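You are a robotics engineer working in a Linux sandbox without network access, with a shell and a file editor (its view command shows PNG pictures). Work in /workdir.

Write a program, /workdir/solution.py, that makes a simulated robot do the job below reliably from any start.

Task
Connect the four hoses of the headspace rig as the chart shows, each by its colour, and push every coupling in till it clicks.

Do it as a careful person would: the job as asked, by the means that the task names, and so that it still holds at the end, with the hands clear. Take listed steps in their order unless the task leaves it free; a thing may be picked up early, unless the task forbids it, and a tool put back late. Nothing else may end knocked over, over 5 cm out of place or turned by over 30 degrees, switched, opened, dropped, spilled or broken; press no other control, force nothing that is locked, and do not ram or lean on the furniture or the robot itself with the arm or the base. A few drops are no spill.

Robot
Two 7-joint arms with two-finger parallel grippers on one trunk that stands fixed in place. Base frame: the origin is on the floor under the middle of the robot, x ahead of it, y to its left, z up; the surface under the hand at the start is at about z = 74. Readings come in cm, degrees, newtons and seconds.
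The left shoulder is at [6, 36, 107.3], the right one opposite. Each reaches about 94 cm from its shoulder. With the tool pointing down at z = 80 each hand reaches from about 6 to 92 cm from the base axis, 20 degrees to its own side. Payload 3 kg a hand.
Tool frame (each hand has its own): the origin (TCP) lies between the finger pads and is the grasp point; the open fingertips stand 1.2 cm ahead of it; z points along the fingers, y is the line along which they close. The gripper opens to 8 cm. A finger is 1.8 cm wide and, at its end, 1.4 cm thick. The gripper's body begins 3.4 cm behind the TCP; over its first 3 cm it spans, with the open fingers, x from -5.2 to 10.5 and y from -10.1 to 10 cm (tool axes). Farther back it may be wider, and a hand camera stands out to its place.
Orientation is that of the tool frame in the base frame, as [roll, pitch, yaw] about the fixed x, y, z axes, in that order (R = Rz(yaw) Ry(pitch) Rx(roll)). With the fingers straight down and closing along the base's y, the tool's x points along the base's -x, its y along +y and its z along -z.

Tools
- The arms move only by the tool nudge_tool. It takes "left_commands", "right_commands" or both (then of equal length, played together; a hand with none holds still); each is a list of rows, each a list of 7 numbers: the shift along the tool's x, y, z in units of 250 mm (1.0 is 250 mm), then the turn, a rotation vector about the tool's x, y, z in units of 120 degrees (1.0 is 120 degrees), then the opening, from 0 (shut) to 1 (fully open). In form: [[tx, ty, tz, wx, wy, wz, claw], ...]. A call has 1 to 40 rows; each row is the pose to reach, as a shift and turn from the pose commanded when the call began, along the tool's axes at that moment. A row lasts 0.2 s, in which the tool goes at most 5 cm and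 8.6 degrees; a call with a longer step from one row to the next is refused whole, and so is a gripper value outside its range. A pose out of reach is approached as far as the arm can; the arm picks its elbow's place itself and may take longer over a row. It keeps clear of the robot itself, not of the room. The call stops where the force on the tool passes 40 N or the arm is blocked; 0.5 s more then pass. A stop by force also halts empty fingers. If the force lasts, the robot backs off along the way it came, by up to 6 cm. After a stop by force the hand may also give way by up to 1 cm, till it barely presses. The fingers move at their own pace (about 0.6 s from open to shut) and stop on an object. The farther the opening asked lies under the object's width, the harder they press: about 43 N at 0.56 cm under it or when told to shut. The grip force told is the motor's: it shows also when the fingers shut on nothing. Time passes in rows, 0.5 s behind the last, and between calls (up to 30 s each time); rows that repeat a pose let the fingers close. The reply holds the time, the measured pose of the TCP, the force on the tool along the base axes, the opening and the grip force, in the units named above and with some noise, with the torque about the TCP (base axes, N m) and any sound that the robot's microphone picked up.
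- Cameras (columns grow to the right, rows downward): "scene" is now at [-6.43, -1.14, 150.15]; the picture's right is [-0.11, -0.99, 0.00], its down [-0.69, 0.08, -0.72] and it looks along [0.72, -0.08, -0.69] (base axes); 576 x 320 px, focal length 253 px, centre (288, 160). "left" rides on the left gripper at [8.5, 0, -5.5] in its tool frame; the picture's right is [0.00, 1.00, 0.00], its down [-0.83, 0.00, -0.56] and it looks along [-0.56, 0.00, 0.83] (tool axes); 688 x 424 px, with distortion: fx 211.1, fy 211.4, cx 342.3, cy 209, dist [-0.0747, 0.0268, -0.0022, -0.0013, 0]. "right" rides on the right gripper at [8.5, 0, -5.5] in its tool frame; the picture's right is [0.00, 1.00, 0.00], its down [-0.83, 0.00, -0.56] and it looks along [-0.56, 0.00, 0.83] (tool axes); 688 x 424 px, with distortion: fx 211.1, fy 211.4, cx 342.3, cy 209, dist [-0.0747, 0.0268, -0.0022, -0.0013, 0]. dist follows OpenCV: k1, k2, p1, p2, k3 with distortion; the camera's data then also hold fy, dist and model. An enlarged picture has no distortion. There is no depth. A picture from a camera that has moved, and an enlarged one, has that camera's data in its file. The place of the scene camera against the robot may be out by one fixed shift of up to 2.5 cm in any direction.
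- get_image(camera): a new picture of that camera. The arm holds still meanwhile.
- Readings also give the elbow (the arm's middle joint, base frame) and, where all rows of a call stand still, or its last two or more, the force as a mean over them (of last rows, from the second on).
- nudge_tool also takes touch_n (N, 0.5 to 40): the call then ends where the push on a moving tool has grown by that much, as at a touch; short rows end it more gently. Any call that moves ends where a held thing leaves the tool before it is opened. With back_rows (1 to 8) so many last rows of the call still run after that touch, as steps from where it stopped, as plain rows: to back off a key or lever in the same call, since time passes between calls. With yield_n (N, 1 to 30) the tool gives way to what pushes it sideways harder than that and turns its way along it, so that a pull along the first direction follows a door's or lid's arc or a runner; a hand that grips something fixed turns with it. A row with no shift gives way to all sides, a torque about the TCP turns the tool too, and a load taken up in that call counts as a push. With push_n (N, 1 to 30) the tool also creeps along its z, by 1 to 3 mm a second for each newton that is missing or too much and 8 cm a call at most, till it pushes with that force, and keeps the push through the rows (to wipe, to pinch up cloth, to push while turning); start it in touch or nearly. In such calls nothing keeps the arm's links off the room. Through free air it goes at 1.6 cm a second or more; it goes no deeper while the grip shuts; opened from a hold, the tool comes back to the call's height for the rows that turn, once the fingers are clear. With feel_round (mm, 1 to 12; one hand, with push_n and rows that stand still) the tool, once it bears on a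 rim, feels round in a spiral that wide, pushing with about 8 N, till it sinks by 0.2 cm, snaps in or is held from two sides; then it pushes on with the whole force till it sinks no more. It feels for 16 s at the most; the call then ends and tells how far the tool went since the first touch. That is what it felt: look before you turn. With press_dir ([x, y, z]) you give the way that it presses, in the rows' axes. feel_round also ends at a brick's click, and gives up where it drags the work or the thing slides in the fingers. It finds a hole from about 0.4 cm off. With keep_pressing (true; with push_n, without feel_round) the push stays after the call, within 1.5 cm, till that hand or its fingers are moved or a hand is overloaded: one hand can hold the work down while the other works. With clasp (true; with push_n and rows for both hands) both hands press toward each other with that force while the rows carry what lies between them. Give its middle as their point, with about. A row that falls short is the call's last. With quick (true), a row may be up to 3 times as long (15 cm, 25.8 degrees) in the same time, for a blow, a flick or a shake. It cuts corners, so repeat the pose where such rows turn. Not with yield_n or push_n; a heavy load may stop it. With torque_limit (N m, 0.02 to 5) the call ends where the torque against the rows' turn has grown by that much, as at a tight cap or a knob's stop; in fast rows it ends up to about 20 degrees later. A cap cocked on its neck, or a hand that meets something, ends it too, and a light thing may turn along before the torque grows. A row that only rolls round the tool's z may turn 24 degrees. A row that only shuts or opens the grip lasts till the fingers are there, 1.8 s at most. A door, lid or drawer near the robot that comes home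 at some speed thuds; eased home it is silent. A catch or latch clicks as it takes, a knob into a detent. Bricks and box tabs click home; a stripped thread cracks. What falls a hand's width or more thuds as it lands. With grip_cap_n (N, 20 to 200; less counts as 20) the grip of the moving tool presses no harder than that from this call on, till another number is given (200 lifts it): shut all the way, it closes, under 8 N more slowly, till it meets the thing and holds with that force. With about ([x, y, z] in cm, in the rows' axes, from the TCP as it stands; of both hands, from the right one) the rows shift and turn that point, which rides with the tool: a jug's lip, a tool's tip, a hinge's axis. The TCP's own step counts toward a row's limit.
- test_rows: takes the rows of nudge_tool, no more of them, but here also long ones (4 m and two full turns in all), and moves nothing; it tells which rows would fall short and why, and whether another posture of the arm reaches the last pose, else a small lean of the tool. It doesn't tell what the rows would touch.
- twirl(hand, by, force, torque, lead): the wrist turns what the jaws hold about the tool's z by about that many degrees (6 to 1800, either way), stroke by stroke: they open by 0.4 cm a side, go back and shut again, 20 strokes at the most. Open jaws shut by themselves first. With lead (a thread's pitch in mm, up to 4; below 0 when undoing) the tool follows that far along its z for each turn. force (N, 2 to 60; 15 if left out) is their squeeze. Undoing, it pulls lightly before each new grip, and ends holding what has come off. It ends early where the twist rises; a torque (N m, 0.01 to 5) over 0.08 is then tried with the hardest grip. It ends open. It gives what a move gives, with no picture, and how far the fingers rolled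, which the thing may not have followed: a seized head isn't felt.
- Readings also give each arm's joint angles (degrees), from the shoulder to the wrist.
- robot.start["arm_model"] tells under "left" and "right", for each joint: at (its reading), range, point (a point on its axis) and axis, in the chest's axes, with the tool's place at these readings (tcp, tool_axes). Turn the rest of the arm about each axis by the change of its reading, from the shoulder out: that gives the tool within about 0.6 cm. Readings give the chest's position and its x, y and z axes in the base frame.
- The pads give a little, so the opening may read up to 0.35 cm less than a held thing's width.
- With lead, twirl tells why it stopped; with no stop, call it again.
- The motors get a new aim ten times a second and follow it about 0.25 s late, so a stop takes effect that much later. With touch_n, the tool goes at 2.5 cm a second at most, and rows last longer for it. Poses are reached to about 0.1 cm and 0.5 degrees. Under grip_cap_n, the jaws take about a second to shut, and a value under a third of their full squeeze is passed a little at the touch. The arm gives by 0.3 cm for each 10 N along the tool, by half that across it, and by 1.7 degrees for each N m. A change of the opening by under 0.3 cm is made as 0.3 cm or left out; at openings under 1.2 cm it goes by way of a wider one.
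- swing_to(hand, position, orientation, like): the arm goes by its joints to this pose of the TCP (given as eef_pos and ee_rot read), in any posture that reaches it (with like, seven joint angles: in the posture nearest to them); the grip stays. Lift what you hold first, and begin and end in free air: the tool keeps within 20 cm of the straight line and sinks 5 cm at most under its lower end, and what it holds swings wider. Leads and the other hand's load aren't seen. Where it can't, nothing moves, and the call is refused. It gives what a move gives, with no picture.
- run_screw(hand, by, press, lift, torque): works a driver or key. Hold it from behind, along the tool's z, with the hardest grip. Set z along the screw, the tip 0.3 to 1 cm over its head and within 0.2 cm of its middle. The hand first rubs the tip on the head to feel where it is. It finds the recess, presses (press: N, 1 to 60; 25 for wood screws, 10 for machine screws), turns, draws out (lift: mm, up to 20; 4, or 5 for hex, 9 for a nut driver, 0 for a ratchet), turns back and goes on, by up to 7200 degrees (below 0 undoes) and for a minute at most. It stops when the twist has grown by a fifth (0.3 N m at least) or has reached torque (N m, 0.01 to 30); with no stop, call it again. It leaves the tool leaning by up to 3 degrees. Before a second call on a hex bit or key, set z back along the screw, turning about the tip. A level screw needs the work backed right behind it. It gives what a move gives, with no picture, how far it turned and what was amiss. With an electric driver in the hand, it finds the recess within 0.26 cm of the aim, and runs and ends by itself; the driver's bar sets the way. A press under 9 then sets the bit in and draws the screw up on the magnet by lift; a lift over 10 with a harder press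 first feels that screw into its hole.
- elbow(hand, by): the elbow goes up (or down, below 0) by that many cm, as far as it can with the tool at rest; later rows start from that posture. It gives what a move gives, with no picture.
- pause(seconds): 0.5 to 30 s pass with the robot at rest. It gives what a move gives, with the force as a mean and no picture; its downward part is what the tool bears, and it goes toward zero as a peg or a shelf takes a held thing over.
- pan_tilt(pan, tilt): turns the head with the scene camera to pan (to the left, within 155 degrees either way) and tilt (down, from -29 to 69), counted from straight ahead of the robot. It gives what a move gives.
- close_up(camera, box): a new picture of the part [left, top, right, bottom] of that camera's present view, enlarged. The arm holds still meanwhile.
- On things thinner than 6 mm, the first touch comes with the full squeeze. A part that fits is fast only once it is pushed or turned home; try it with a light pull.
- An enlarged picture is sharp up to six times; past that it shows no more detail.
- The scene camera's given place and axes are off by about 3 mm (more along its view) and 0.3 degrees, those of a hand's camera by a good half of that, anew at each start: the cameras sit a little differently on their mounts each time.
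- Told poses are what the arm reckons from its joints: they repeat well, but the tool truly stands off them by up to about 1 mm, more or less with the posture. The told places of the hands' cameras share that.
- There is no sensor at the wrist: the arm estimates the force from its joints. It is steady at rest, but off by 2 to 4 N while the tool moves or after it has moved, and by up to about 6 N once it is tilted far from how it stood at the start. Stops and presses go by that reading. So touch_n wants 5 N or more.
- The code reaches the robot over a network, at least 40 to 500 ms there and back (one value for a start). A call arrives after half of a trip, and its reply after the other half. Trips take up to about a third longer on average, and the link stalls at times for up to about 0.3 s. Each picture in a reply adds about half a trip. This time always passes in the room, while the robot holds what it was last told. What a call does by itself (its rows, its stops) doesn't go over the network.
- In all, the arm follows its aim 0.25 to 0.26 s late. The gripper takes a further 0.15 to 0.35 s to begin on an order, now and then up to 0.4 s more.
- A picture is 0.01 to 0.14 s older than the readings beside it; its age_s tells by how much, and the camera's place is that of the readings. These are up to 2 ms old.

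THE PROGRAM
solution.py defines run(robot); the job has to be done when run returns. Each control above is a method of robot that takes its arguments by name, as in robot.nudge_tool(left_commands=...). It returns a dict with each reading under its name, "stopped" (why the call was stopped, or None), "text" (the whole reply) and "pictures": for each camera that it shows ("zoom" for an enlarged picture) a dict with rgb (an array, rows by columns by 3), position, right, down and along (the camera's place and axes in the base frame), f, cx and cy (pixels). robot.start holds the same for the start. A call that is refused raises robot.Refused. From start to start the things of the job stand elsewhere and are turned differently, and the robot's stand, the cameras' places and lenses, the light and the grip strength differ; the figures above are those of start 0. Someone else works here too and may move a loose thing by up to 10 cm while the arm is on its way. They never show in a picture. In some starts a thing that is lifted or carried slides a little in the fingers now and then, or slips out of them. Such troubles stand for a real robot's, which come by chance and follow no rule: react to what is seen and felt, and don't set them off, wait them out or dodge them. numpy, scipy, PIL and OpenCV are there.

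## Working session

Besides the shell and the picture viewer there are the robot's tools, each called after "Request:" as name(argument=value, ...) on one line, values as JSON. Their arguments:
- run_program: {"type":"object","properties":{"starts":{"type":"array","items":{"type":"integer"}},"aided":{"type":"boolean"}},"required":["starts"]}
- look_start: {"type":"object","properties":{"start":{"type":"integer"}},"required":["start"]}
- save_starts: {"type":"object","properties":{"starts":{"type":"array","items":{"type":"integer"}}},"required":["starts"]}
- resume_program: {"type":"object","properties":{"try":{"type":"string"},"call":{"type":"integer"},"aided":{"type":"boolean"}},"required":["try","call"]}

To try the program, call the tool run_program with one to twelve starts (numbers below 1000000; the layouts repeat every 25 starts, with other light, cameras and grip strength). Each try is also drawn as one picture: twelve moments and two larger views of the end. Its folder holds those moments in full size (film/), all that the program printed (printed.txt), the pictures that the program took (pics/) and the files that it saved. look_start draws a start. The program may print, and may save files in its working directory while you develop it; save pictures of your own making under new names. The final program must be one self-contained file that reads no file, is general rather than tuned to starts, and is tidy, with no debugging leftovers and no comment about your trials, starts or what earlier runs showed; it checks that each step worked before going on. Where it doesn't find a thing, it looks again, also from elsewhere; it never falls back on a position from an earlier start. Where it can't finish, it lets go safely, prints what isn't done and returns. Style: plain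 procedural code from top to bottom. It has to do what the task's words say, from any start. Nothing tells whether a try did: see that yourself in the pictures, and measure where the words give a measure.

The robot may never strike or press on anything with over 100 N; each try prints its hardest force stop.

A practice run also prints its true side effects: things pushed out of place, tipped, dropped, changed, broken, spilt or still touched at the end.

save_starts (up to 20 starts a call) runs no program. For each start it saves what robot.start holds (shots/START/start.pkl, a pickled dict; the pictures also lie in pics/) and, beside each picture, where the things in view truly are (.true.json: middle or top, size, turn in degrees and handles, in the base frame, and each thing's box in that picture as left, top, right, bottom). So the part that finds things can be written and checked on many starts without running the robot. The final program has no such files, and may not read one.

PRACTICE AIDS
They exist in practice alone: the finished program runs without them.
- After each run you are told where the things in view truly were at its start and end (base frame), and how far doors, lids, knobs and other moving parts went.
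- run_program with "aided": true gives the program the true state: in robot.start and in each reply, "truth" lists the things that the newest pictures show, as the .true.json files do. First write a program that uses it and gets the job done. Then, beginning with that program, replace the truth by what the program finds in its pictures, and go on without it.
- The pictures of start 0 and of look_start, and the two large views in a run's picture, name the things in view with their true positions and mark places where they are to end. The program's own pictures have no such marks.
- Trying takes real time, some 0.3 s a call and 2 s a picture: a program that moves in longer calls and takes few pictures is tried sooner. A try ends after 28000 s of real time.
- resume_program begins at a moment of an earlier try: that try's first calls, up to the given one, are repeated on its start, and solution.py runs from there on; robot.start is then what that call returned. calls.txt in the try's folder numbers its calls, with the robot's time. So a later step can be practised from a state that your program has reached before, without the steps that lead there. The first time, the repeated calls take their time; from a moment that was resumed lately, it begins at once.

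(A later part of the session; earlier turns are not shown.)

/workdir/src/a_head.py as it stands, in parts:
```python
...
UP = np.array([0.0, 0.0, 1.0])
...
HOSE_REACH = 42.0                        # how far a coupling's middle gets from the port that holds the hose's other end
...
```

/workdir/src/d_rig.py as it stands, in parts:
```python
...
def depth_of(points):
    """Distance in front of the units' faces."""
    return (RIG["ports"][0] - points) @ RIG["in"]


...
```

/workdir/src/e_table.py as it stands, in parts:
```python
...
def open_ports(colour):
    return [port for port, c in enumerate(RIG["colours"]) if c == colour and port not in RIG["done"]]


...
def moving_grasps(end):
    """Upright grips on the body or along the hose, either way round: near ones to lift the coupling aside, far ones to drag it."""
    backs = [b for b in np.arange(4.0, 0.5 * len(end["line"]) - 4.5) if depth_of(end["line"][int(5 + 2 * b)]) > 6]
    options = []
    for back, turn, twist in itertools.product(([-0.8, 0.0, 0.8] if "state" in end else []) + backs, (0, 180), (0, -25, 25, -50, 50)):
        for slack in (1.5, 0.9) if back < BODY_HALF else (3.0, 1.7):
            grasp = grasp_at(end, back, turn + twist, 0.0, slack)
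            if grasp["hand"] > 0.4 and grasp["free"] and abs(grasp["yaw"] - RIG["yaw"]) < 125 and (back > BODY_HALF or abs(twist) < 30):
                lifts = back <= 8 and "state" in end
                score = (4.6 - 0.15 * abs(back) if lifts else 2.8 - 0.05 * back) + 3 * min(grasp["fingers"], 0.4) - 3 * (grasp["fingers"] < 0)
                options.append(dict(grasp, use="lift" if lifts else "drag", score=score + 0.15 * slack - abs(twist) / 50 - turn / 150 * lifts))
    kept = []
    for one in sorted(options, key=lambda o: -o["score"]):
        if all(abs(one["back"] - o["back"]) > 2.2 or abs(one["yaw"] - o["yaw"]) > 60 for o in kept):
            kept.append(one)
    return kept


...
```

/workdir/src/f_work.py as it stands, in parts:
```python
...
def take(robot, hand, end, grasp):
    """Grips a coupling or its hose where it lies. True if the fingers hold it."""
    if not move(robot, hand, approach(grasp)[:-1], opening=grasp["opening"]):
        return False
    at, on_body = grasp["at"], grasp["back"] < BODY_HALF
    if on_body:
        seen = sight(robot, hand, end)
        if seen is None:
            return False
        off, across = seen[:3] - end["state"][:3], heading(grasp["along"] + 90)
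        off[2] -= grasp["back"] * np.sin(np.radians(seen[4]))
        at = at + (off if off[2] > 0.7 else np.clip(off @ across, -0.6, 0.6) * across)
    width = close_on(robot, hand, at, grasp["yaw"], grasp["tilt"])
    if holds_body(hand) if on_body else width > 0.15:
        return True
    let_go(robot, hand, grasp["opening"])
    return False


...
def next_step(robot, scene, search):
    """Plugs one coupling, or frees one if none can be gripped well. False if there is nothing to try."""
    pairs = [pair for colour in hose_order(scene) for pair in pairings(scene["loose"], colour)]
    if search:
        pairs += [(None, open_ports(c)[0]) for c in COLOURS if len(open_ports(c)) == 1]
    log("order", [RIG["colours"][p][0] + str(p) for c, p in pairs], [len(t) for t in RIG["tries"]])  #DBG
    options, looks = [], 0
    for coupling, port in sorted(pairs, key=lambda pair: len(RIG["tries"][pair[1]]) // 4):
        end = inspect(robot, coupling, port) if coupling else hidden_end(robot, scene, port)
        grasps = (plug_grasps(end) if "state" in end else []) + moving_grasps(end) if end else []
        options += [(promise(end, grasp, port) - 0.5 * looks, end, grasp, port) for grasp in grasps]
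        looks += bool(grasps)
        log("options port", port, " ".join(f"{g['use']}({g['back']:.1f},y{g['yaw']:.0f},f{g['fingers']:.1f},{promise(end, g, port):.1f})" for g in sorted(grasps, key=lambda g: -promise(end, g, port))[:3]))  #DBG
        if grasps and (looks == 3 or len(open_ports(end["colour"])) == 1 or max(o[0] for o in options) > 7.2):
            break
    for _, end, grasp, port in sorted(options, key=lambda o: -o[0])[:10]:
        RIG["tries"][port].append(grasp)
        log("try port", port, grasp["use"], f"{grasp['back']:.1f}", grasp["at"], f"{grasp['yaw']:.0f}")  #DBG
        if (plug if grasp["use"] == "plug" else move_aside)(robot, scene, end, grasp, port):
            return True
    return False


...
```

View /workdir/tmp/m.png

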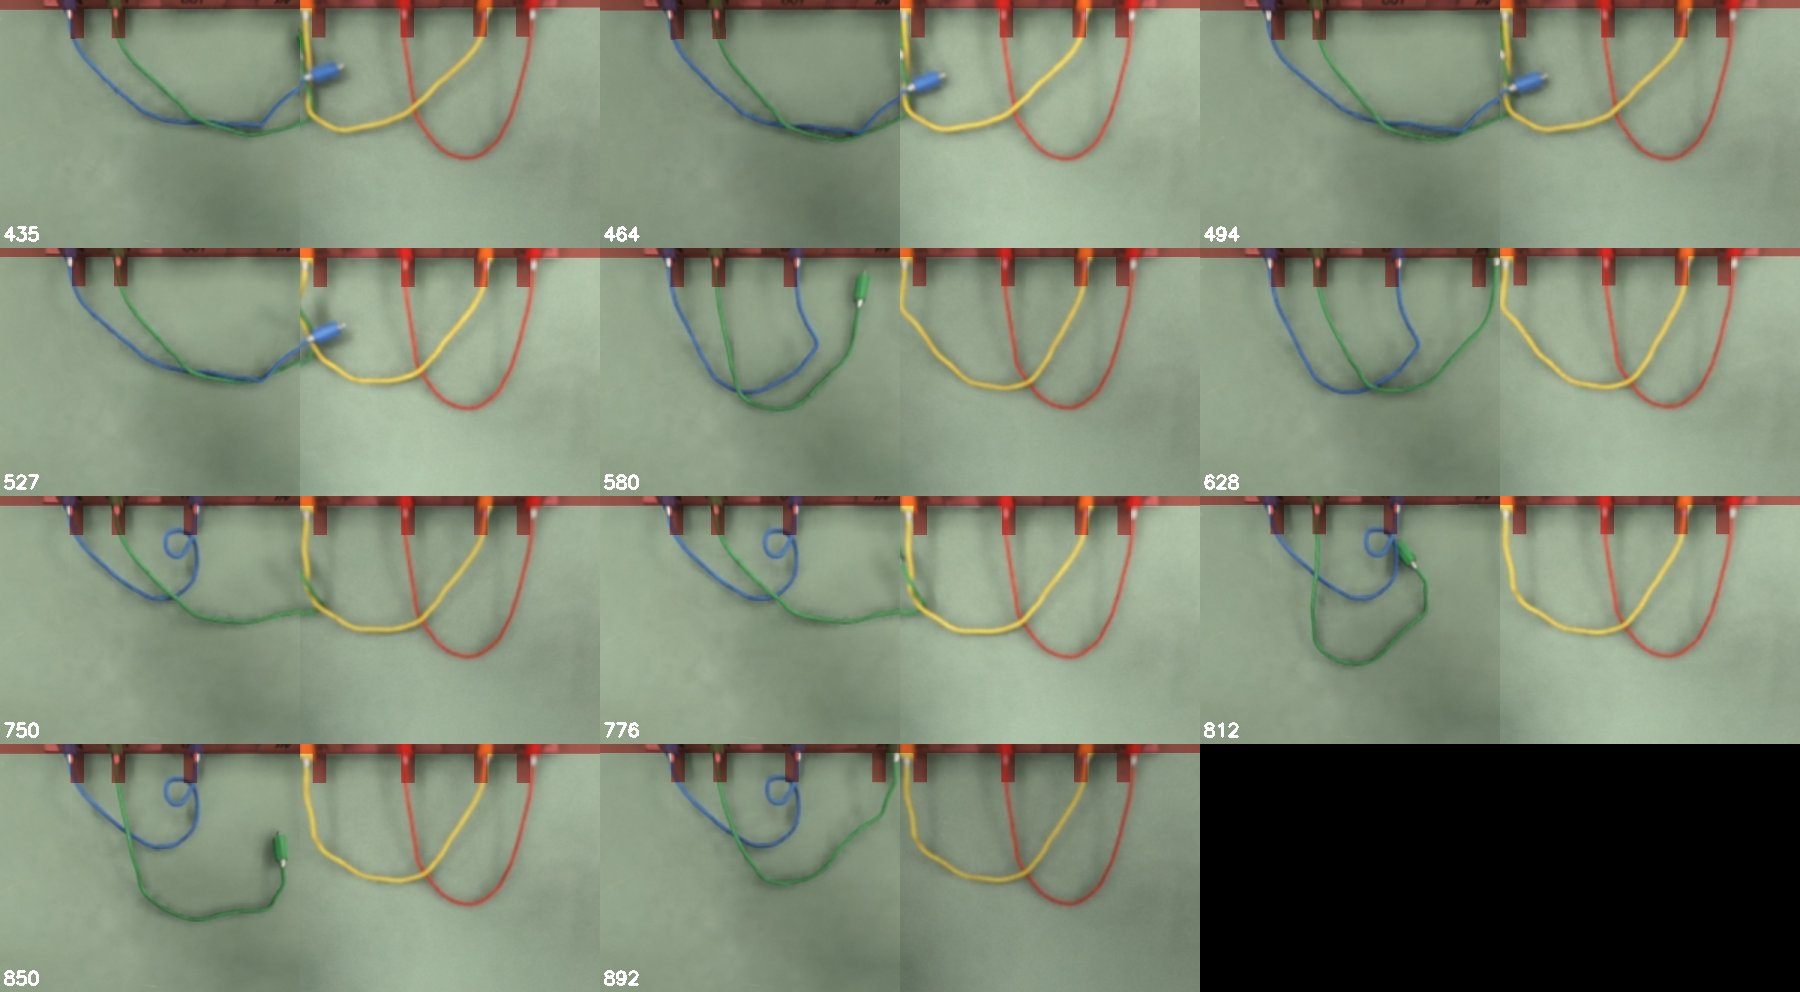

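```bash
cd /workdir && awk '$1>=434 && $1<=470' runs/016_start32/log.txt | grep -v seats | cut -c1-200; awk '$1<=785' runs/017_start32/log.txt | grep -v seats | cut -c1-200 | grep -E "inspect|try|grip"; ls runs/016_start32/pics | head -30 | grep png | tr '\n' ' '; ls runs/017_start32/pics | head -30 | grep png | tr '\n' ' '
```

```text
 434.7 survey g(71,-5,18)0.8/0.9 b(67,-10,-67)0.8/0.9 under ['bg', 'gb', 'ry'] seated {0, 1, 4, 5, 6, 7}
 434.7 order ['b2', 'g3'] [0, 0, 0, 0, 0, 0, 0, 0]
 441.6 SHORT left [69.79 -6.64 96.77] [71.52 -9.74 96.16] [-0.11 -0.    0.05] 139.19]
 441.6 inspect blue [ 67.14  -9.12  74.76 -68.09  -0.78] [([74.3, 25.2, 78.2], 3.0, 91), ([66.6, -8.7, 75.9], -70.0, 83)]
 441.6 options port 2 plug(0.8,y-48,f-0.4,6.5) lift(6.0,y-60,f0.4,5.1) lift(6.0,y120,f0.4,3.9)
 441.6 try port 2 plug 0.8 [66.72 -8.45 75.6 ] -48
 441.6 hand left True
 446.8   sight [ 67.13  -9.4   75.6  -68.22  -2.63] 0.83 0.37
 446.8 above [ 67.13  -9.4   75.6  -68.22  -2.63] 0.83
 452.1 grip 0.0 [66.77 -8.83 77.12] [ 0.4 -0.1  9.8]
 463.8 survey b(66,-9,-69)0.9/1.0 g(72,-7,-2)0.9/0.9 under ['bg', 'yb', 'ry'] seated {0, 1, 4, 5, 6, 7}
 463.8 order ['g3', 'b2'] [0, 0, 1, 0, 0, 0, 0, 0]
 469.6 inspect green [71.16 -5.67 74.76  4.44 -0.1 ] [([74.4, 19.6, 78.2], 2.0, 90), ([70.6, -5.7, 76.4], 6.0, 92)]
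 469.6 options port 3 drag(36.0,y1,f0.4,1.5) lift(4.0,y32,f-0.4,-0.1) drag(11.0,y-61,f-0.3,-1.1)
 469.6 try port 3 drag 36.0 [65.73 18.25 75.3 ] 1
 756.2 inspect green [68.51 -4.98 74.75 42.68 -0.  ] [([74.3, 19.6, 78.2], 3.0, 90), ([68.1, -4.6, 77.9], 36.0, 84)]
 756.2 try port 3 plug 1.1 [67.74 -5.69 75.6 ] 43
 766.4 grip 0.0 [67.53 -5.21 78.89] [ 0.4  1.1 -1.7]
 781.7 inspect green [68.95 -5.62 74.75 37.82 -0.08] [([74.3, 19.6, 78.2], 3.0, 90), ([68.5, -5.3, 77.5], 32.0, 82)]
 781.7 try port 3 drag 11.0 [61.44 -4.42 75.3 ] -82
309_zoom.png 310_left.png 311_zoom.png 312_right.png 316_zoom.png 317_left.png 320_zoom.png 331_zoom.png 332_left.png 333_zoom.png 334_right.png 337_zoom.png 338_right.png 352_zoom.png 353_left.png 534_zoom.png 535_left.png 536_zoom.png 537_right.png 540_zoom.png 541_right.png 544_zoom.png 555_zoom.png 556_left.png 557_zoom.png 558_right.png 561_zoom.png 562_right.png 578_zoom.png 579_left.png 
```

```bash
cd /workdir && python3 - <<'EOF'
p='src/f_work.py'; s=open(p).read()
s=s.replace('''        at = at + (off if off[2] > 0.7 else np.clip(off @ across, -0.6, 0.6) * across)
''','''        at = at + (off - UP if off[2] > 1.0 else np.clip(off @ across, -0.6, 0.6) * across)
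''')
s=s.replace('''        if grasps and (looks == 3 or len(open_ports(end["colour"])) == 1 or max(o[0] for o in options) > 7.2):
''','''        if grasps and (looks == 3 or max(o[0] for o in options) > (7.2 if len(open_ports(end["colour"])) == 2 else 3.0)):
''')
open(p,'w').write(s)
p='src/e_table.py'; s=open(p).read()
s=s.replace('''    backs = [b for b in np.arange(4.0, 0.5 * len(end["line"]) - 4.5) if depth_of(end["line"][int(5 + 2 * b)]) > 6]
''','''    backs = [b for b in np.arange(4.0, min(0.5 * len(end["line"]) - 4.5, HOSE_REACH - 15)) if depth_of(end["line"][int(5 + 2 * b)]) > 5]
''')
open(p,'w').write(s)
EOF
./build.sh; find runs/015_* -name '*.png' -path '*pics*' -delete; rm -rf runs/010_start{0,3,12} runs/014_*; df -h . | tail -1
```

```text
1278 solution.py
/dev/vda        252G  2.9G   79G   4% /
```

Request:
run_program(starts=[32,57,82,62,87,56,52,54,60,55], aided=true)

```text
start 32: the program ran to its end; ended at 509 s after 321 calls; force stops 0; side effects: none; picture: runs/018_start32/film.png
truly, at the start (base frame, cm): blue hose middle [50.7, -14.0, 74.4]; blue hose coupling middle [62.4, -8.7, 74.7], turned -89.0 degrees; blue hose coupling middle [62.6, -18.7, 74.7], turned -89.0 degrees; green hose middle [51.4, 15.5, 74.5]; green hose coupling middle [58.8, 26.1, 74.7], turned -58.0 degrees; green hose coupling middle [64.1, 17.6, 74.8], turned -59.0 degrees; yellow hose middle [55.4, 8.0, 74.5]; yellow hose coupling middle [68.3, 7.7, 74.7], turned -114.0 degrees; yellow hose coupling middle [64.1, -1.4, 74.7], turned -115.0 degrees; red hose middle [49.6, -27.2, 74.4]; red hose coupling middle [62.4, -28.1, 74.7], turned -116.0 degrees; red hose coupling middle [58.0, -37.0, 74.7], turned -116.0 degrees
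truly, at the end (base frame, cm): blue hose middle [63.1, 18.3, 76.0]; blue hose coupling middle [74.4, 25.2, 78.1], turned -89.0 degrees; blue hose coupling middle [74.4, 10.0, 78.2], turned -89.0 degrees; green hose middle [63.6, 9.0, 76.3]; green hose coupling middle [74.3, 19.7, 78.2], turned -89.0 degrees; green hose coupling middle [74.4, -1.7, 78.2], turned -90.0 degrees; yellow hose middle [63.5, -17.7, 76.5]; yellow hose coupling middle [74.4, -7.3, 78.2], turned -90.0 degrees; yellow hose coupling middle [74.3, -28.7, 78.2], turned -92.0 degrees; red hose middle [62.9, -26.6, 76.1]; red hose coupling middle [74.4, -19.0, 78.2], turned -90.0 degrees; red hose coupling middle [74.4, -34.3, 78.2], turned -90.0 degrees; leather sleeve middle [55.0, -57.5, 75.8], turned -90.0 degrees; gold shoulder plate middle [52.0, -65.5, 74.6], turned -90.0 degrees; square flacon middle [65.0, -56.5, 78.5], turned -90.0 degrees; blue neck insert middle [61.0, -65.5, 74.7], turned -90.0 degrees
All four hoses are connected; every coupling clicked in and bore a light pull.
tries [1, 1, 2, 1, 1, 1, 1, 1]

start 57: the program ran to its end; ended at 502 s after 317 calls; force stops 0; side effects: none; picture: runs/018_start57/film.png
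truly, at the start (base frame, cm): blue hose middle [50.7, -14.0, 74.4]; blue hose coupling middle [62.4, -8.7, 74.7], turned -89.0 degrees; blue hose coupling middle [62.6, -18.7, 74.7], turned -89.0 degrees; green hose middle [51.4, 15.5, 74.5]; green hose coupling middle [58.8, 26.1, 74.7], turned -58.0 degrees; green hose coupling middle [64.1, 17.6, 74.8], turned -59.0 degrees; yellow hose middle [55.4, 8.0, 74.5]; yellow hose coupling middle [68.3, 7.7, 74.7], turned -114.0 degrees; yellow hose coupling middle [64.1, -1.4, 74.7], turned -115.0 degrees; red hose middle [49.6, -27.2, 74.4]; red hose coupling middle [62.4, -28.1, 74.7], turned -116.0 degrees; red hose coupling middle [58.0, -37.0, 74.7], turned -116.0 degrees
truly, at the end (base frame, cm): blue hose middle [63.3, 17.3, 75.9]; blue hose coupling middle [74.4, 25.3, 78.1], turned -90.0 degrees; blue hose coupling middle [74.3, 10.0, 78.2], turned -91.0 degrees; green hose middle [63.5, 9.0, 76.2]; green hose coupling middle [74.3, 19.7, 78.2], turned -89.0 degrees; green hose coupling middle [74.3, -1.7, 78.2], turned -91.0 degrees; yellow hose middle [63.5, -17.7, 76.5]; yellow hose coupling middle [74.4, -7.3, 78.2], turned -90.0 degrees; yellow hose coupling middle [74.3, -28.6, 78.2], turned -92.0 degrees; red hose middle [62.9, -26.6, 76.1]; red hose coupling middle [74.3, -19.0, 78.2], turned -90.0 degrees; red hose coupling middle [74.3, -34.3, 78.2], turned -91.0 degrees; leather sleeve middle [55.0, -57.5, 75.8], turned -90.0 degrees; gold shoulder plate middle [52.0, -65.5, 74.6], turned -90.0 degrees; square flacon middle [65.0, -56.5, 78.5], turned -90.0 degrees; blue neck insert middle [61.0, -65.5, 74.7], turned -90.0 degrees
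All four hoses are connected; every coupling clicked in and bore a light pull.
tries [1, 1, 2, 1, 1, 1, 1, 1]

start 82: the program ran to its end; ended at 495 s after 323 calls; force stops 0; side effects: none; picture: runs/018_start82/film.png
truly, at the start (base frame, cm): blue hose middle [50.7, -14.0, 74.4]; blue hose coupling middle [62.4, -8.7, 74.7], turned -89.0 degrees; blue hose coupling middle [62.6, -18.7, 74.7], turned -89.0 degrees; green hose middle [51.4, 15.6, 74.5]; green hose coupling middle [58.7, 26.1, 74.7], turned -58.0 degrees; green hose coupling middle [64.1, 17.6, 74.8], turned -59.0 degrees; yellow hose middle [55.4, 8.0, 74.5]; yellow hose coupling middle [68.3, 7.7, 74.7], turned -114.0 degrees; yellow hose coupling middle [64.1, -1.3, 74.7], turned -114.0 degrees; red hose middle [49.6, -27.2, 74.4]; red hose coupling middle [62.4, -28.1, 74.7], turned -116.0 degrees; red hose coupling middle [58.0, -37.0, 74.7], turned -116.0 degrees
truly, at the end (base frame, cm): blue hose middle [63.0, 17.5, 76.1]; blue hose coupling middle [74.4, 25.3, 78.1], turned -90.0 degrees; blue hose coupling middle [74.4, 10.0, 78.2], turned -91.0 degrees; green hose middle [63.5, 9.0, 76.5]; green hose coupling middle [74.4, 19.7, 78.2], turned -89.0 degrees; green hose coupling middle [74.3, -1.7, 78.2], turned -90.0 degrees; yellow hose middle [63.3, -17.7, 76.5]; yellow hose coupling middle [73.9, -7.3, 78.3], turned -90.0 degrees; yellow hose coupling middle [74.3, -28.6, 78.1], turned -92.0 degrees; red hose middle [62.9, -26.6, 76.1]; red hose coupling middle [74.4, -19.0, 78.2], turned -90.0 degrees; red hose coupling middle [74.4, -34.3, 78.2], turned -91.0 degrees; leather sleeve middle [55.0, -57.5, 75.8], turned -90.0 degrees; gold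 shoulder plate middle [52.0, -65.5, 74.6], turned -90.0 degrees; square flacon middle [65.0, -56.5, 78.5], turned -90.0 degrees; blue neck insert middle [61.0, -65.5, 74.7], turned -90.0 degrees
All four hoses are connected; every coupling clicked in and bore a light pull.
tries [1, 1, 2, 1, 1, 1, 1, 1]

start 62: the program ran to its end; ended at 583 s after 331 calls; force stops 0; side effects: none; picture: runs/018_start62/film.png
truly, at the start (base frame, cm): blue hose middle [54.6, -6.0, 74.5]; blue hose coupling middle [68.3, -5.0, 74.7], turned -106.0 degrees; blue hose coupling middle [63.2, -15.1, 74.8], turned -111.0 degrees; green hose middle [51.0, 5.2, 74.5]; green hose coupling middle [63.8, 5.2, 74.7], turned -113.0 degrees; green hose coupling middle [60.1, -4.3, 74.8], turned -115.0 degrees; yellow hose middle [52.2, -6.4, 74.7]; yellow hose coupling middle [63.3, -0.1, 74.9], turned -79.0 degrees; yellow hose coupling middle [64.3, -8.7, 74.7], turned -78.0 degrees; red hose middle [54.8, -42.6, 74.4]; red hose coupling middle [63.3, -32.9, 74.7], turned -64.0 degrees; red hose coupling middle [67.7, -41.9, 74.7], turned -64.0 degrees
truly, at the end (base frame, cm): blue hose middle [63.0, 6.9, 76.1]; blue hose coupling middle [74.4, 15.2, 78.2], turned -89.0 degrees; blue hose coupling middle [74.3, 0.0, 78.1], turned -91.0 degrees; green hose middle [63.6, -0.9, 76.0]; green hose coupling middle [74.4, 9.7, 78.2], turned -90.0 degrees; green hose coupling middle [74.4, -11.7, 78.2], turned -90.0 degrees; yellow hose middle [63.5, -27.6, 76.2]; yellow hose coupling middle [74.3, -17.3, 78.1], turned -91.0 degrees; yellow hose coupling middle [74.2, -38.6, 78.2], turned -93.0 degrees; red hose middle [62.9, -36.5, 76.1]; red hose coupling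 middle [74.4, -29.0, 78.2], turned -90.0 degrees; red hose coupling middle [74.4, -44.3, 78.2], turned -91.0 degrees; leather sleeve middle [55.0, -67.5, 75.8], turned -90.0 degrees; square flacon middle [65.0, -66.5, 78.5], turned -90.0 degrees; gold shoulder plate middle [52.0, -75.5, 74.6], turned -90.0 degrees; blue neck insert middle [61.0, -75.5, 74.7], turned -90.0 degrees
All four hoses are connected; every coupling clicked in and bore a light pull.
tries [1, 1, 1, 3, 1, 1, 1, 1]

start 87: the program ran to its end; ended at 488 s after 275 calls; force stops 0; side effects: none; picture: runs/018_start87/film.png
truly, at the start (base frame, cm): blue hose middle [54.6, -6.0, 74.5]; blue hose coupling middle [68.3, -5.0, 74.7], turned -106.0 degrees; blue hose coupling middle [63.2, -15.1, 74.8], turned -111.0 degrees; green hose middle [51.0, 5.1, 74.5]; green hose coupling middle [63.8, 5.2, 74.7], turned -113.0 degrees; green hose coupling middle [60.1, -4.3, 74.8], turned -115.0 degrees; yellow hose middle [52.2, -6.5, 74.7]; yellow hose coupling middle [63.3, -0.1, 74.9], turned -79.0 degrees; yellow hose coupling middle [64.3, -8.7, 74.7], turned -78.0 degrees; red hose middle [54.8, -42.6, 74.4]; red hose coupling middle [63.3, -32.9, 74.7], turned -64.0 degrees; red hose coupling middle [67.7, -41.9, 74.7], turned -64.0 degrees
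truly, at the end (base frame, cm): blue hose middle [62.9, 7.6, 76.1]; blue hose coupling middle [74.4, 15.2, 78.2], turned -89.0 degrees; blue hose coupling middle [74.4, 0.0, 78.2], turned -90.0 degrees; green hose middle [63.6, -1.0, 76.2]; green hose coupling middle [74.4, 9.7, 78.2], turned -91.0 degrees; green hose coupling middle [74.4, -11.7, 78.2], turned -90.0 degrees; yellow hose middle [63.6, -28.2, 76.3]; yellow hose coupling middle [74.4, -17.3, 78.2], turned -89.0 degrees; yellow hose coupling middle [74.3, -38.7, 78.2], turned -92.0 degrees; red hose middle [62.9, -36.6, 76.1]; red hose coupling middle [74.2, -29.0, 78.1], turned -90.0 degrees; red hose coupling middle [74.3, -44.3, 78.2], turned -91.0 degrees; leather sleeve middle [55.0, -67.5, 75.8], turned -90.0 degrees; square flacon middle [65.0, -66.5, 78.5], turned -90.0 degrees; gold shoulder plate middle [52.0, -75.5, 74.6], turned -90.0 degrees; blue neck insert middle [61.0, -75.5, 74.7], turned -90.0 degrees
All four hoses are connected; every coupling clicked in and bore a light pull.
tries [1, 1, 1, 1, 1, 1, 1, 1]

start 56: the program ran to its end; ended at 587 s after 322 calls; force stops 0; side effects: none; picture: runs/018_start56/film.png
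truly, at the start (base frame, cm): blue hose middle [57.3, -22.4, 74.4]; blue hose coupling middle [69.5, -18.2, 74.7], turned -93.0 degrees; blue hose coupling middle [68.9, -28.2, 74.7], turned -93.0 degrees; green hose middle [48.7, 12.9, 74.4]; green hose coupling middle [61.2, 15.9, 74.7], turned -99.0 degrees; green hose coupling middle [59.6, 6.0, 74.7], turned -99.0 degrees; yellow hose middle [53.4, -8.4, 74.4]; yellow hose coupling middle [63.5, -0.4, 74.7], turned -74.0 degrees; yellow hose coupling middle [66.2, -10.0, 74.7], turned -74.0 degrees; red hose middle [52.3, -48.1, 74.4]; red hose coupling middle [61.6, -39.1, 74.7], turned -69.0 degrees; red hose coupling middle [65.2, -48.5, 74.7], turned -69.0 degrees
truly, at the end (base frame, cm): blue hose middle [64.1, 4.1, 76.0]; blue hose coupling middle [74.3, 15.2, 78.2], turned -87.0 degrees; blue hose coupling middle [74.3, -0.1, 78.1], turned -88.0 degrees; green hose middle [63.6, -1.0, 76.2]; green hose coupling middle [74.4, 9.7, 78.2], turned -90.0 degrees; green hose coupling middle [74.4, -11.7, 78.2], turned -91.0 degrees; yellow hose middle [63.5, -27.9, 76.5]; yellow hose coupling middle [74.4, -17.3, 78.2], turned -90.0 degrees; yellow hose coupling middle [74.3, -38.7, 78.2], turned -91.0 degrees; red hose middle [62.9, -36.5, 76.2]; red hose coupling middle [74.4, -29.0, 78.2], turned -90.0 degrees; red hose coupling middle [74.3, -44.3, 78.2], turned -91.0 degrees; leather sleeve middle [55.0, -67.5, 75.8], turned -90.0 degrees; square flacon middle [65.0, -66.5, 78.5], turned -90.0 degrees; gold shoulder plate middle [52.0, -75.5, 74.6], turned -90.0 degrees; blue neck insert middle [61.0, -75.5, 74.7], turned -90.0 degrees
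All four hoses are connected; every coupling clicked in and bore a light pull.
tries [1, 1, 1, 3, 1, 1, 1, 1]

start 52: the program ran to its end; ended at 562 s after 311 calls; force stops 0; side effects: none; picture: runs/018_start52/film.png
truly, at the start (base frame, cm): blue hose middle [52.7, -18.0, 74.4]; blue hose coupling middle [65.4, -19.3, 74.7], turned -119.0 degrees; blue hose coupling middle [60.6, -28.1, 74.7], turned -119.0 degrees; green hose middle [58.3, 14.5, 74.4]; green hose coupling middle [71.0, 16.1, 74.7], turned -105.0 degrees; green hose coupling middle [68.4, 6.5, 74.7], turned -105.0 degrees; yellow hose middle [52.2, -1.0, 74.4]; yellow hose coupling middle [65.0, -1.9, 74.7], turned -117.0 degrees; yellow hose coupling middle [60.5, -10.8, 74.7], turned -117.0 degrees; red hose middle [46.2, -32.8, 74.4]; red hose coupling middle [58.9, -34.7, 74.7], turned -121.0 degrees; red hose coupling middle [53.7, -43.2, 74.7], turned -121.0 degrees
truly, at the end (base frame, cm): blue hose middle [63.0, 7.5, 76.1]; blue hose coupling middle [74.4, 15.3, 78.2], turned -89.0 degrees; blue hose coupling middle [74.4, 0.0, 78.2], turned -90.0 degrees; green hose middle [64.4, -1.2, 77.5]; green hose coupling middle [74.3, -11.7, 78.2], turned -90.0 degrees; green hose coupling middle [74.2, 9.6, 78.2], turned -88.0 degrees; yellow hose middle [63.5, -27.9, 76.5]; yellow hose coupling middle [74.4, -17.3, 78.2], turned -90.0 degrees; yellow hose coupling middle [74.4, -38.7, 78.2], turned -91.0 degrees; red hose middle [62.9, -36.6, 76.2]; red hose coupling middle [74.4, -29.0, 78.2], turned -90.0 degrees; red hose coupling middle [74.3, -44.3, 78.2], turned -91.0 degrees; leather sleeve middle [55.0, -67.5, 75.8], turned -90.0 degrees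; square flacon middle [65.0, -66.5, 78.5], turned -90.0 degrees; gold shoulder plate middle [52.0, -75.5, 74.6], turned -90.0 degrees; blue neck insert middle [61.0, -75.5, 74.7], turned -90.0 degrees
All four hoses are connected; every coupling clicked in and bore a light pull.
tries [1, 1, 1, 2, 1, 1, 1, 1]

start 54: the program ran to its end; ended at 642 s after 386 calls; force stops 0; side effects: none; picture: runs/018_start54/film.png
truly, at the start (base frame, cm): blue hose middle [57.7, -4.4, 74.4]; blue hose coupling middle [69.9, -1.2, 74.7], turned -101.0 degrees; blue hose coupling middle [69.0, -11.2, 74.7], turned -99.0 degrees; green hose middle [49.7, 11.3, 74.4]; green hose coupling middle [59.6, 19.6, 74.7], turned -73.0 degrees; green hose coupling middle [62.5, 10.0, 74.7], turned -73.0 degrees; yellow hose middle [53.4, -5.2, 74.5]; yellow hose coupling middle [66.5, -8.4, 74.7], turned -121.0 degrees; yellow hose coupling middle [61.1, -13.1, 74.7], turned -108.0 degrees; red hose middle [56.2, -40.2, 74.4]; red hose coupling middle [64.1, -30.0, 74.7], turned -60.0 degrees; red hose coupling middle [69.0, -38.7, 74.7], turned -60.0 degrees; square flacon middle [65.0, -61.5, 78.5], turned -90.0 degrees; leather sleeve middle [55.0, -62.5, 75.8], turned -90.0 degrees; dip tube pump middle [72.0, -69.5, 79.8], turned -90.0 degrees
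truly, at the end (base frame, cm): blue hose middle [63.6, 10.0, 76.1]; blue hose coupling middle [74.3, 20.2, 78.1], turned -88.0 degrees; blue hose coupling middle [74.3, 4.9, 78.1], turned -89.0 degrees; green hose middle [64.1, 4.9, 76.0]; green hose coupling middle [74.4, 14.7, 78.2], turned -91.0 degrees; green hose coupling middle [74.4, -6.7, 78.2], turned -90.0 degrees; yellow hose middle [63.5, -22.9, 76.4]; yellow hose coupling middle [74.4, -12.3, 78.2], turned -91.0 degrees; yellow hose coupling middle [74.3, -33.7, 78.2], turned -91.0 degrees; red hose middle [62.9, -31.5, 76.1]; red hose coupling middle [74.3, -24.0, 78.1], turned -90.0 degrees; red hose coupling middle [74.4, -39.3, 78.2], turned -91.0 degrees; leather sleeve middle [55.0, -62.5, 75.8], turned -90.0 degrees; square flacon middle [65.0, -61.5, 78.5], turned -90.0 degrees; gold shoulder plate middle [52.0, -70.5, 74.6], turned -90.0 degrees; blue neck insert middle [61.0, -70.5, 74.7], turned -90.0 degrees
All four hoses are connected; every coupling clicked in and bore a light pull.
tries [2, 2, 1, 3, 1, 1, 1, 1]

start 60: the program ran to its end; ended at 471 s after 307 calls; force stops 0; side effects: none; picture: runs/018_start60/film.png
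truly, at the start (base frame, cm): blue hose middle [51.2, -16.3, 74.6]; blue hose coupling middle [62.3, -11.1, 74.8], turned -88.0 degrees; blue hose coupling middle [63.8, -19.6, 74.8], turned -86.0 degrees; green hose middle [51.3, 28.1, 74.4]; green hose coupling middle [64.1, 29.4, 74.7], turned -107.0 degrees; green hose coupling middle [61.1, 19.8, 74.7], turned -107.0 degrees; yellow hose middle [57.1, 9.0, 74.4]; yellow hose coupling middle [69.8, 7.0, 74.7], turned -122.0 degrees; yellow hose coupling middle [64.5, -1.5, 74.7], turned -122.0 degrees; red hose middle [58.1, -17.0, 74.4]; red hose coupling middle [70.6, -19.9, 74.7], turned -126.0 degrees; red hose coupling middle [64.8, -28.0, 74.7], turned -124.0 degrees
truly, at the end (base frame, cm): blue hose middle [65.4, 20.1, 76.8]; blue hose coupling middle [74.4, 25.2, 78.2], turned 92.0 degrees; blue hose coupling middle [74.3, 10.1, 78.2], turned -93.0 degrees; green hose middle [63.5, 9.2, 77.0]; green hose coupling middle [74.3, 19.7, 78.2], turned -89.0 degrees; green hose coupling middle [74.3, -1.7, 78.2], turned -90.0 degrees; yellow hose middle [63.5, -18.0, 76.5]; yellow hose coupling middle [74.4, -7.3, 78.2], turned -90.0 degrees; yellow hose coupling middle [74.4, -28.7, 78.2], turned -91.0 degrees; red hose middle [62.9, -26.6, 76.2]; red hose coupling middle [74.3, -19.0, 78.2], turned -90.0 degrees; red hose coupling middle [74.3, -34.3, 78.2], turned -91.0 degrees; leather sleeve middle [55.0, -57.5, 75.8], turned -90.0 degrees; gold shoulder plate middle [52.0, -65.5, 74.6], turned -90.0 degrees; square flacon middle [65.0, -56.5, 78.5], turned -90.0 degrees; blue neck insert middle [61.0, -65.5, 74.7], turned -90.0 degrees
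All four hoses are connected; every coupling clicked in and bore a light pull.
tries [1, 1, 1, 2, 1, 1, 1, 1]

start 55: the program ran to its end; ended at 570 s after 281 calls; force stops 0; side effects: none; picture: runs/018_start55/film.png
truly, at the start (base frame, cm): blue hose middle [51.7, -2.7, 74.4]; blue hose coupling middle [63.4, 2.6, 74.7], turned -88.0 degrees; blue hose coupling middle [63.7, -7.4, 74.7], turned -88.0 degrees; green hose middle [55.0, 23.1, 74.4]; green hose coupling middle [67.3, 26.8, 74.7], turned -96.0 degrees; green hose coupling middle [66.2, 16.8, 74.7], turned -96.0 degrees; yellow hose middle [58.7, 2.1, 74.5]; yellow hose coupling middle [70.0, 8.3, 74.7], turned -85.0 degrees; yellow hose coupling middle [70.9, -1.7, 74.7], turned -85.0 degrees; red hose middle [50.5, -31.7, 74.4]; red hose coupling middle [61.7, -25.3, 74.7], turned -83.0 degrees; red hose coupling middle [62.9, -35.3, 74.7], turned -83.0 degrees
truly, at the end (base frame, cm): blue hose middle [63.0, 17.6, 76.2]; blue hose coupling middle [74.4, 25.3, 78.2], turned -90.0 degrees; blue hose coupling middle [74.4, 10.0, 78.2], turned -90.0 degrees; green hose middle [63.6, 8.9, 76.0]; green hose coupling middle [74.4, 19.7, 78.2], turned -89.0 degrees; green hose coupling middle [74.3, -1.6, 78.1], turned -91.0 degrees; yellow hose middle [63.5, -18.0, 76.3]; yellow hose coupling middle [74.4, -7.3, 78.2], turned -90.0 degrees; yellow hose coupling middle [74.3, -28.6, 78.2], turned -91.0 degrees; red hose middle [62.9, -26.6, 76.1]; red hose coupling middle [74.3, -19.0, 78.1], turned -90.0 degrees; red hose coupling middle [74.4, -34.3, 78.2], turned -91.0 degrees; leather sleeve middle [55.0, -57.5, 75.8], turned -90.0 degrees; gold shoulder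 plate middle [52.0, -65.5, 74.6], turned -90.0 degrees; square flacon middle [65.0, -56.5, 78.5], turned -90.0 degrees; blue neck insert middle [61.0, -65.5, 74.7], turned -90.0 degrees
All four hoses are connected; every coupling clicked in and bore a light pull.
tries [1, 1, 1, 1, 1, 1, 1, 1]
```

```bash
cd /workdir && ./brief.sh runs/018_start82 runs/018_start54 runs/018_start62 runs/018_start56 | cut -c1-260; grep -n -B16 -A3 "DONE 4" runs/018_start82/log.txt | cut -c1-200
```

```text
== runs/018_start82
15.8 p0[plug(1.1,y4,f3.6,10.0)] >0plug1.1 l ab0.86z74.41 w1.4 H(1.4,-1.3,1|0.66) o0.33 F28c pull-0.02 DONE 
74.8 p2[lift(8.0,y-87,f0.6,4.4)] >2lift8.0 w0.34 lay 
118.3 p2[plug(1.1,y-28,f0.4,10.0)] >2plug1.1 l ab0.86z74.55 w1.38 draw3.0 H(1.6,-1.2,-0|0.67) o0.13 F28c pull0.02 DONE 
169.3 p5[plug(1.1,y-27,f6.2,10.0)] >5plug1.1 r ab0.84z74.57 w1.38 H(1.3,-1.1,1|0.69) o0.34 F22c pull0.01 DONE 
214.5 p7[plug(1.1,y-58,f9.0,10.0)] >7plug1.1 r ab0.84z74.6 w1.4 H(1.3,-1.1,1|0.69) o0.47 F26c pull0.02 DONE 
263.8 p6[plug(1.1,y-28,f5.9,10.0)] >6plug1.1 r ab0.86z74.74 w1.4 H(1.3,-1.1,8|0.61) o1.25 o1.02 F22c pull-0.05 DONE 
316.9 p4[plug(1.1,y29,f0.6,10.0)] >4plug1.1 r ab0.86z74.66 w1.4 H(2.9,-1.3,4|0.34) o-1.10 F34- pull0.04 DONE 
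373.5 inspect:-none p3[] 
384.2 p1[plug(1.1,y58,f-0.3,6.5)] inspect:-none p3[] >1plug1.1 l ab0.86z74.39 w1.48 H(1.5,-1.0,-5|0.61) o-0.29 F28c pull0.01 DONE 
443.4 p3[plug(1.1,y-35,f4.2,10.0)] >3plug1.1 r ab0.84z74.61 w1.38 H(1.3,-1.0,1|0.65) o0.23 F24c pull-0.04 DONE 
490.2 
== runs/018_start54
18.0 p0[plug(1.1,y-12,f3.8,10.0)] >0plug1.1 l ab0.84z74.9 w1.39 H(1.1,-0.8,28|0.43) o3.64 o3.47 o3.30 lay STOP:touch 
77.4 p5[plug(1.1,y31,f6.3,10.0)] >5plug1.1 r ab0.86z74.97 w1.39 H(0.9,-0.7,0|0.68) o1.20 o0.97 F26c pull0.01 DONE 
128.7 p7[plug(1.1,y-15,f9.0,10.0)] >7plug1.1 r ab0.84z74.89 w1.39 H(0.9,-0.7,0|0.69) o1.22 o1.00 F30c pull-0.01 DONE 
179.8 p6[plug(1.1,y-26,f5.8,10.0)] >6plug1.1 r ab0.84z75.01 w1.39 H(1.0,-0.7,0|0.65) o1.16 o0.94 F19c pull-0.05 DONE 
236.3 p4[plug(0.8,y77,f0.4,10.0)] >4plug0.8 r ab0.85z75.09 w1.42 H(0.5,-0.5,-4|0.64) o0.89 F28c pull0.00 DONE 
293.4 p0[plug(1.1,y35,f1.1,9.0)] >0plug1.1 l ab0.86z74.86 w1.39 H(1.2,-0.7,4|0.66) o1.13 o0.91 F22c pull0.01 DONE 
340.8 p2[plug(1.1,y-49,f9.0,10.0)] >2plug1.1 l ab0.84z74.91 w1.39 H(1.0,-0.7,1|0.67) o1.11 o0.88 F23c pull0.02 DONE 
391.9 p3[plug(0.8,y17,f0.3,10.0)] >3plug0.8 l ab0.86z74.88 w1.39 STOP:touch lay 
438.8 p3[lift(0.0,y-42,f4.9,6.0)] p1[lift(7.0,y38,f2.1,5.2)] >3lift0.0 ab0.86z75. w1.42 lay 
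489.7 p3[plug(1.1,y-19,f6.9,9.0)] >3plug1.1 r ab0.86z75.02 w1.45 H(0.9,-0.4,-7|0.51) o0.12 F30c pull-0.10 DONE 
544.3 p1[lift(4.0,y-1,f-0.3,0.0)] >1lift4.0 w0.33 lay 
584.4 p1[plug(1.1,y53,f4.3,10.0)] >1plug1.1 l ab0.84z74.87 w1.39 H(1.2,-0.7,2|0.62) o0.83 F24c pull-0.03 DONE 
635.5 
== runs/018_start62
18.7 p0[plug(1.1,y-16,f0.5,10.0)] >0plug1.1 l ab0.84z74.97 w1.41 H(1.1,-0.7,1|0.61) o0.60 F26c pull-0.04 DONE 
74.4 p2[plug(1.1,y-55,f0.7,10.0)] >2plug1.1 r ab0.86z74.67 w1.41 H(1.1,-0.9,-0|0.67) o0.49 F20c pull-0.07 DONE 
132.6 p5[plug(1.1,y28,f6.2,10.0)] >5plug1.1 r ab0.84z74.71 w1.41 H(1.1,-1.0,0|0.69) o0.69 F19c pull0.02 DONE 
184.9 p7[plug(1.1,y-13,f9.0,10.0)] >7plug1.1 r ab0.84z74.73 w1.41 H(1.1,-0.9,1|0.67) o0.81 F26c pull0.02 DONE 
235.9 p6[plug(1.1,y-25,f4.9,10.0)] >6plug1.1 r ab0.84z74.64 w1.41 H(1.1,-1.0,1|0.65) o0.61 F17c pull0.01 DONE 
298.3 p3[plug(1.1,y36,f-0.3,6.5)] p1[plug(1.1,y18,f-0.4,6.5)] >3plug1.1 r ab0.86z74.79 w1.43 STOP:touch lay STOP:touch 
356.0 p4[plug(0.8,y100,f-0.2,6.5)] >4plug0.8 r ab0.82z75.04 STOP:touch w1.45 H(0.7,-1.2,-0|0.66) o0.93 F18c pull-0.03 DONE 
415.3 p3[lift(-0.8,y39,f0.5,5.8)] p1[plug(1.1,y30,f1.6,10.0)] >1plug1.1 l ab0.84z74.91 w1.41 H(1.2,-0.7,0|0.63) o0.59 F25c pull0.01 DONE 
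474.9 p3[drag(18.0,y-77,f0.6,6.4)] >3drag18.0 w0.36 draw12.0 
519.4 p3[plug(1.3,y-38,f-0.3,5.5)] >3plug1.3 r ab0.86z74.75 w1.41 draw3.0 H(1.5,-1.0,-0|0.63) o0.13 F22c pull0.01 DONE 
575.0 
== runs/018_start56
19.6 p0[plug(1.1,y-4,f4.6,10.0)] >0plug1.1 r ab0.84z74.75 w1.4 H(1.2,-0.8,1|0.64) o0.62 F18c pull-0.02 DONE 
85.1 p2[plug(0.8,y-78,f0.2,10.0)] >2plug0.8 r ab0.84z74.7 w1.42 H(0.9,-0.6,-8|0.58) o-0.07 F24c pull0.01 DONE 
146.8 p5[plug(1.1,y21,f6.2,10.0)] >5plug1.1 r ab0.84z74.74 w1.4 H(1.2,-0.9,1|0.67) o0.79 F18c pull0.01 DONE 
200.7 p7[plug(1.1,y-38,f9.0,10.0)] >7plug1.1 r ab0.84z74.64 w1.4 H(1.2,-1.0,1|0.65) o0.77 F20c pull-0.05 DONE 
253.6 p6[plug(1.1,y19,f6.2,10.0)] >6plug1.1 r ab0.86z74.88 w1.4 H(1.2,-1.0,1|0.68) o0.88 F19c pull-0.07 DONE 
316.8 p4[plug(1.1,y65,f9.0,10.0)] >4plug1.1 r ab0.86z74.79 w1.42 H(1.1,-1.0,1|0.70) o0.76 F21c pull0.01 DONE 
373.6 p3[plug(0.8,y21,f0.1,10.0)] >3plug0.8 r ab0.91z74.77 w1.4 STOP:touch lay STOP:touch STOP:touch 
427.1 p3[lift(8.0,y-4,f1.2,8.1)] >3lift8.0 w0.34 draw10.0 lay 
477.1 p1[plug(1.1,y41,f0.1,10.0)] >1plug1.1 l ab0.86z74.69 w1.4 H(1.3,-0.9,1|0.61) o0.73 F25c pull-0.05 DONE 
529.1 p3[plug(1.1,y-53,f4.7,9.0)] >3plug1.1 r ab0.84z74.72 w1.4 H(1.2,-1.0,1|0.68) o0.68 F26c pull-0.03 DONE 
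579.7 
134- 337.3 grip 1.4 [68.72  0.86 75.61] [-1.4  1.1  2.6]
135- 348.1 held [ 2.86 -0.06 -1.32 -0.38  3.8 ] 0.34 w 1.4 tcp [70.65 -7.23 78.56]
136- 348.1   overhang -1.10 depth 4.73
137- 352.0   push -0.50 -0.45 [-2.  -0.3  0.1] [-0.45 -0.01 -0.02] False
138- 353.0   push -0.15 -0.13 [-0.7 -0.1  0.5] [-0.13  0.    0.01] False
139- 354.0   push 0.20 0.21 [-2.5  0.5  0.4] [0.21 0.   0.03] False
140- 354.9   push 0.55 0.56 [-2.3  1.8  0.2] [0.56 0.02 0.01] False
141- 355.9   push 0.90 0.85 [-3.8  1.6  0.4] [ 0.85  0.04 -0.02] False
142- 356.8   push 1.25 1.09 [-6.3 -0.5 -2.8] [ 1.09 -0.03 -0.18] False
143- 357.8   push 1.60 1.19 [-13.8  -2.6  -1.2] [ 1.19 -0.   -0.14] False
144- 358.8   push 1.95 1.27 [-20.8  -2.4   0. ] [ 1.27  0.03 -0.13] False
145- 359.7   push 2.15 1.32 [-26.6  -3.3  -0.9] [ 1.32  0.05 -0.12] False
146- 360.7   push 2.35 1.35 [-29.4  -3.9  -0.3] [ 1.35  0.11 -0.1 ] False
147- 361.4   push 2.45 1.36 [-33.1  -4.7   0.9] [ 1.36  0.15 -0.09] False
148- 362.2   push 2.55 1.37 [-34.   -2.9  -0.9] [ 1.37  0.22 -0.09] False
149- 363.6   pull 0.04 [ 5.1  0.2 -2.9]
150: 367.9 DONE 4
151- 373.5   seats left [1. 0. 1. 0. 1. 1. 1. 1.]
152- 373.5   seats right [1. 0. 1. 0. 1. 1. 1. 1.]
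153- 373.5 survey g(70,-7,-20)0.9/1.0 under ['ry'] seated {0, 2, 4, 5, 6, 7}
```

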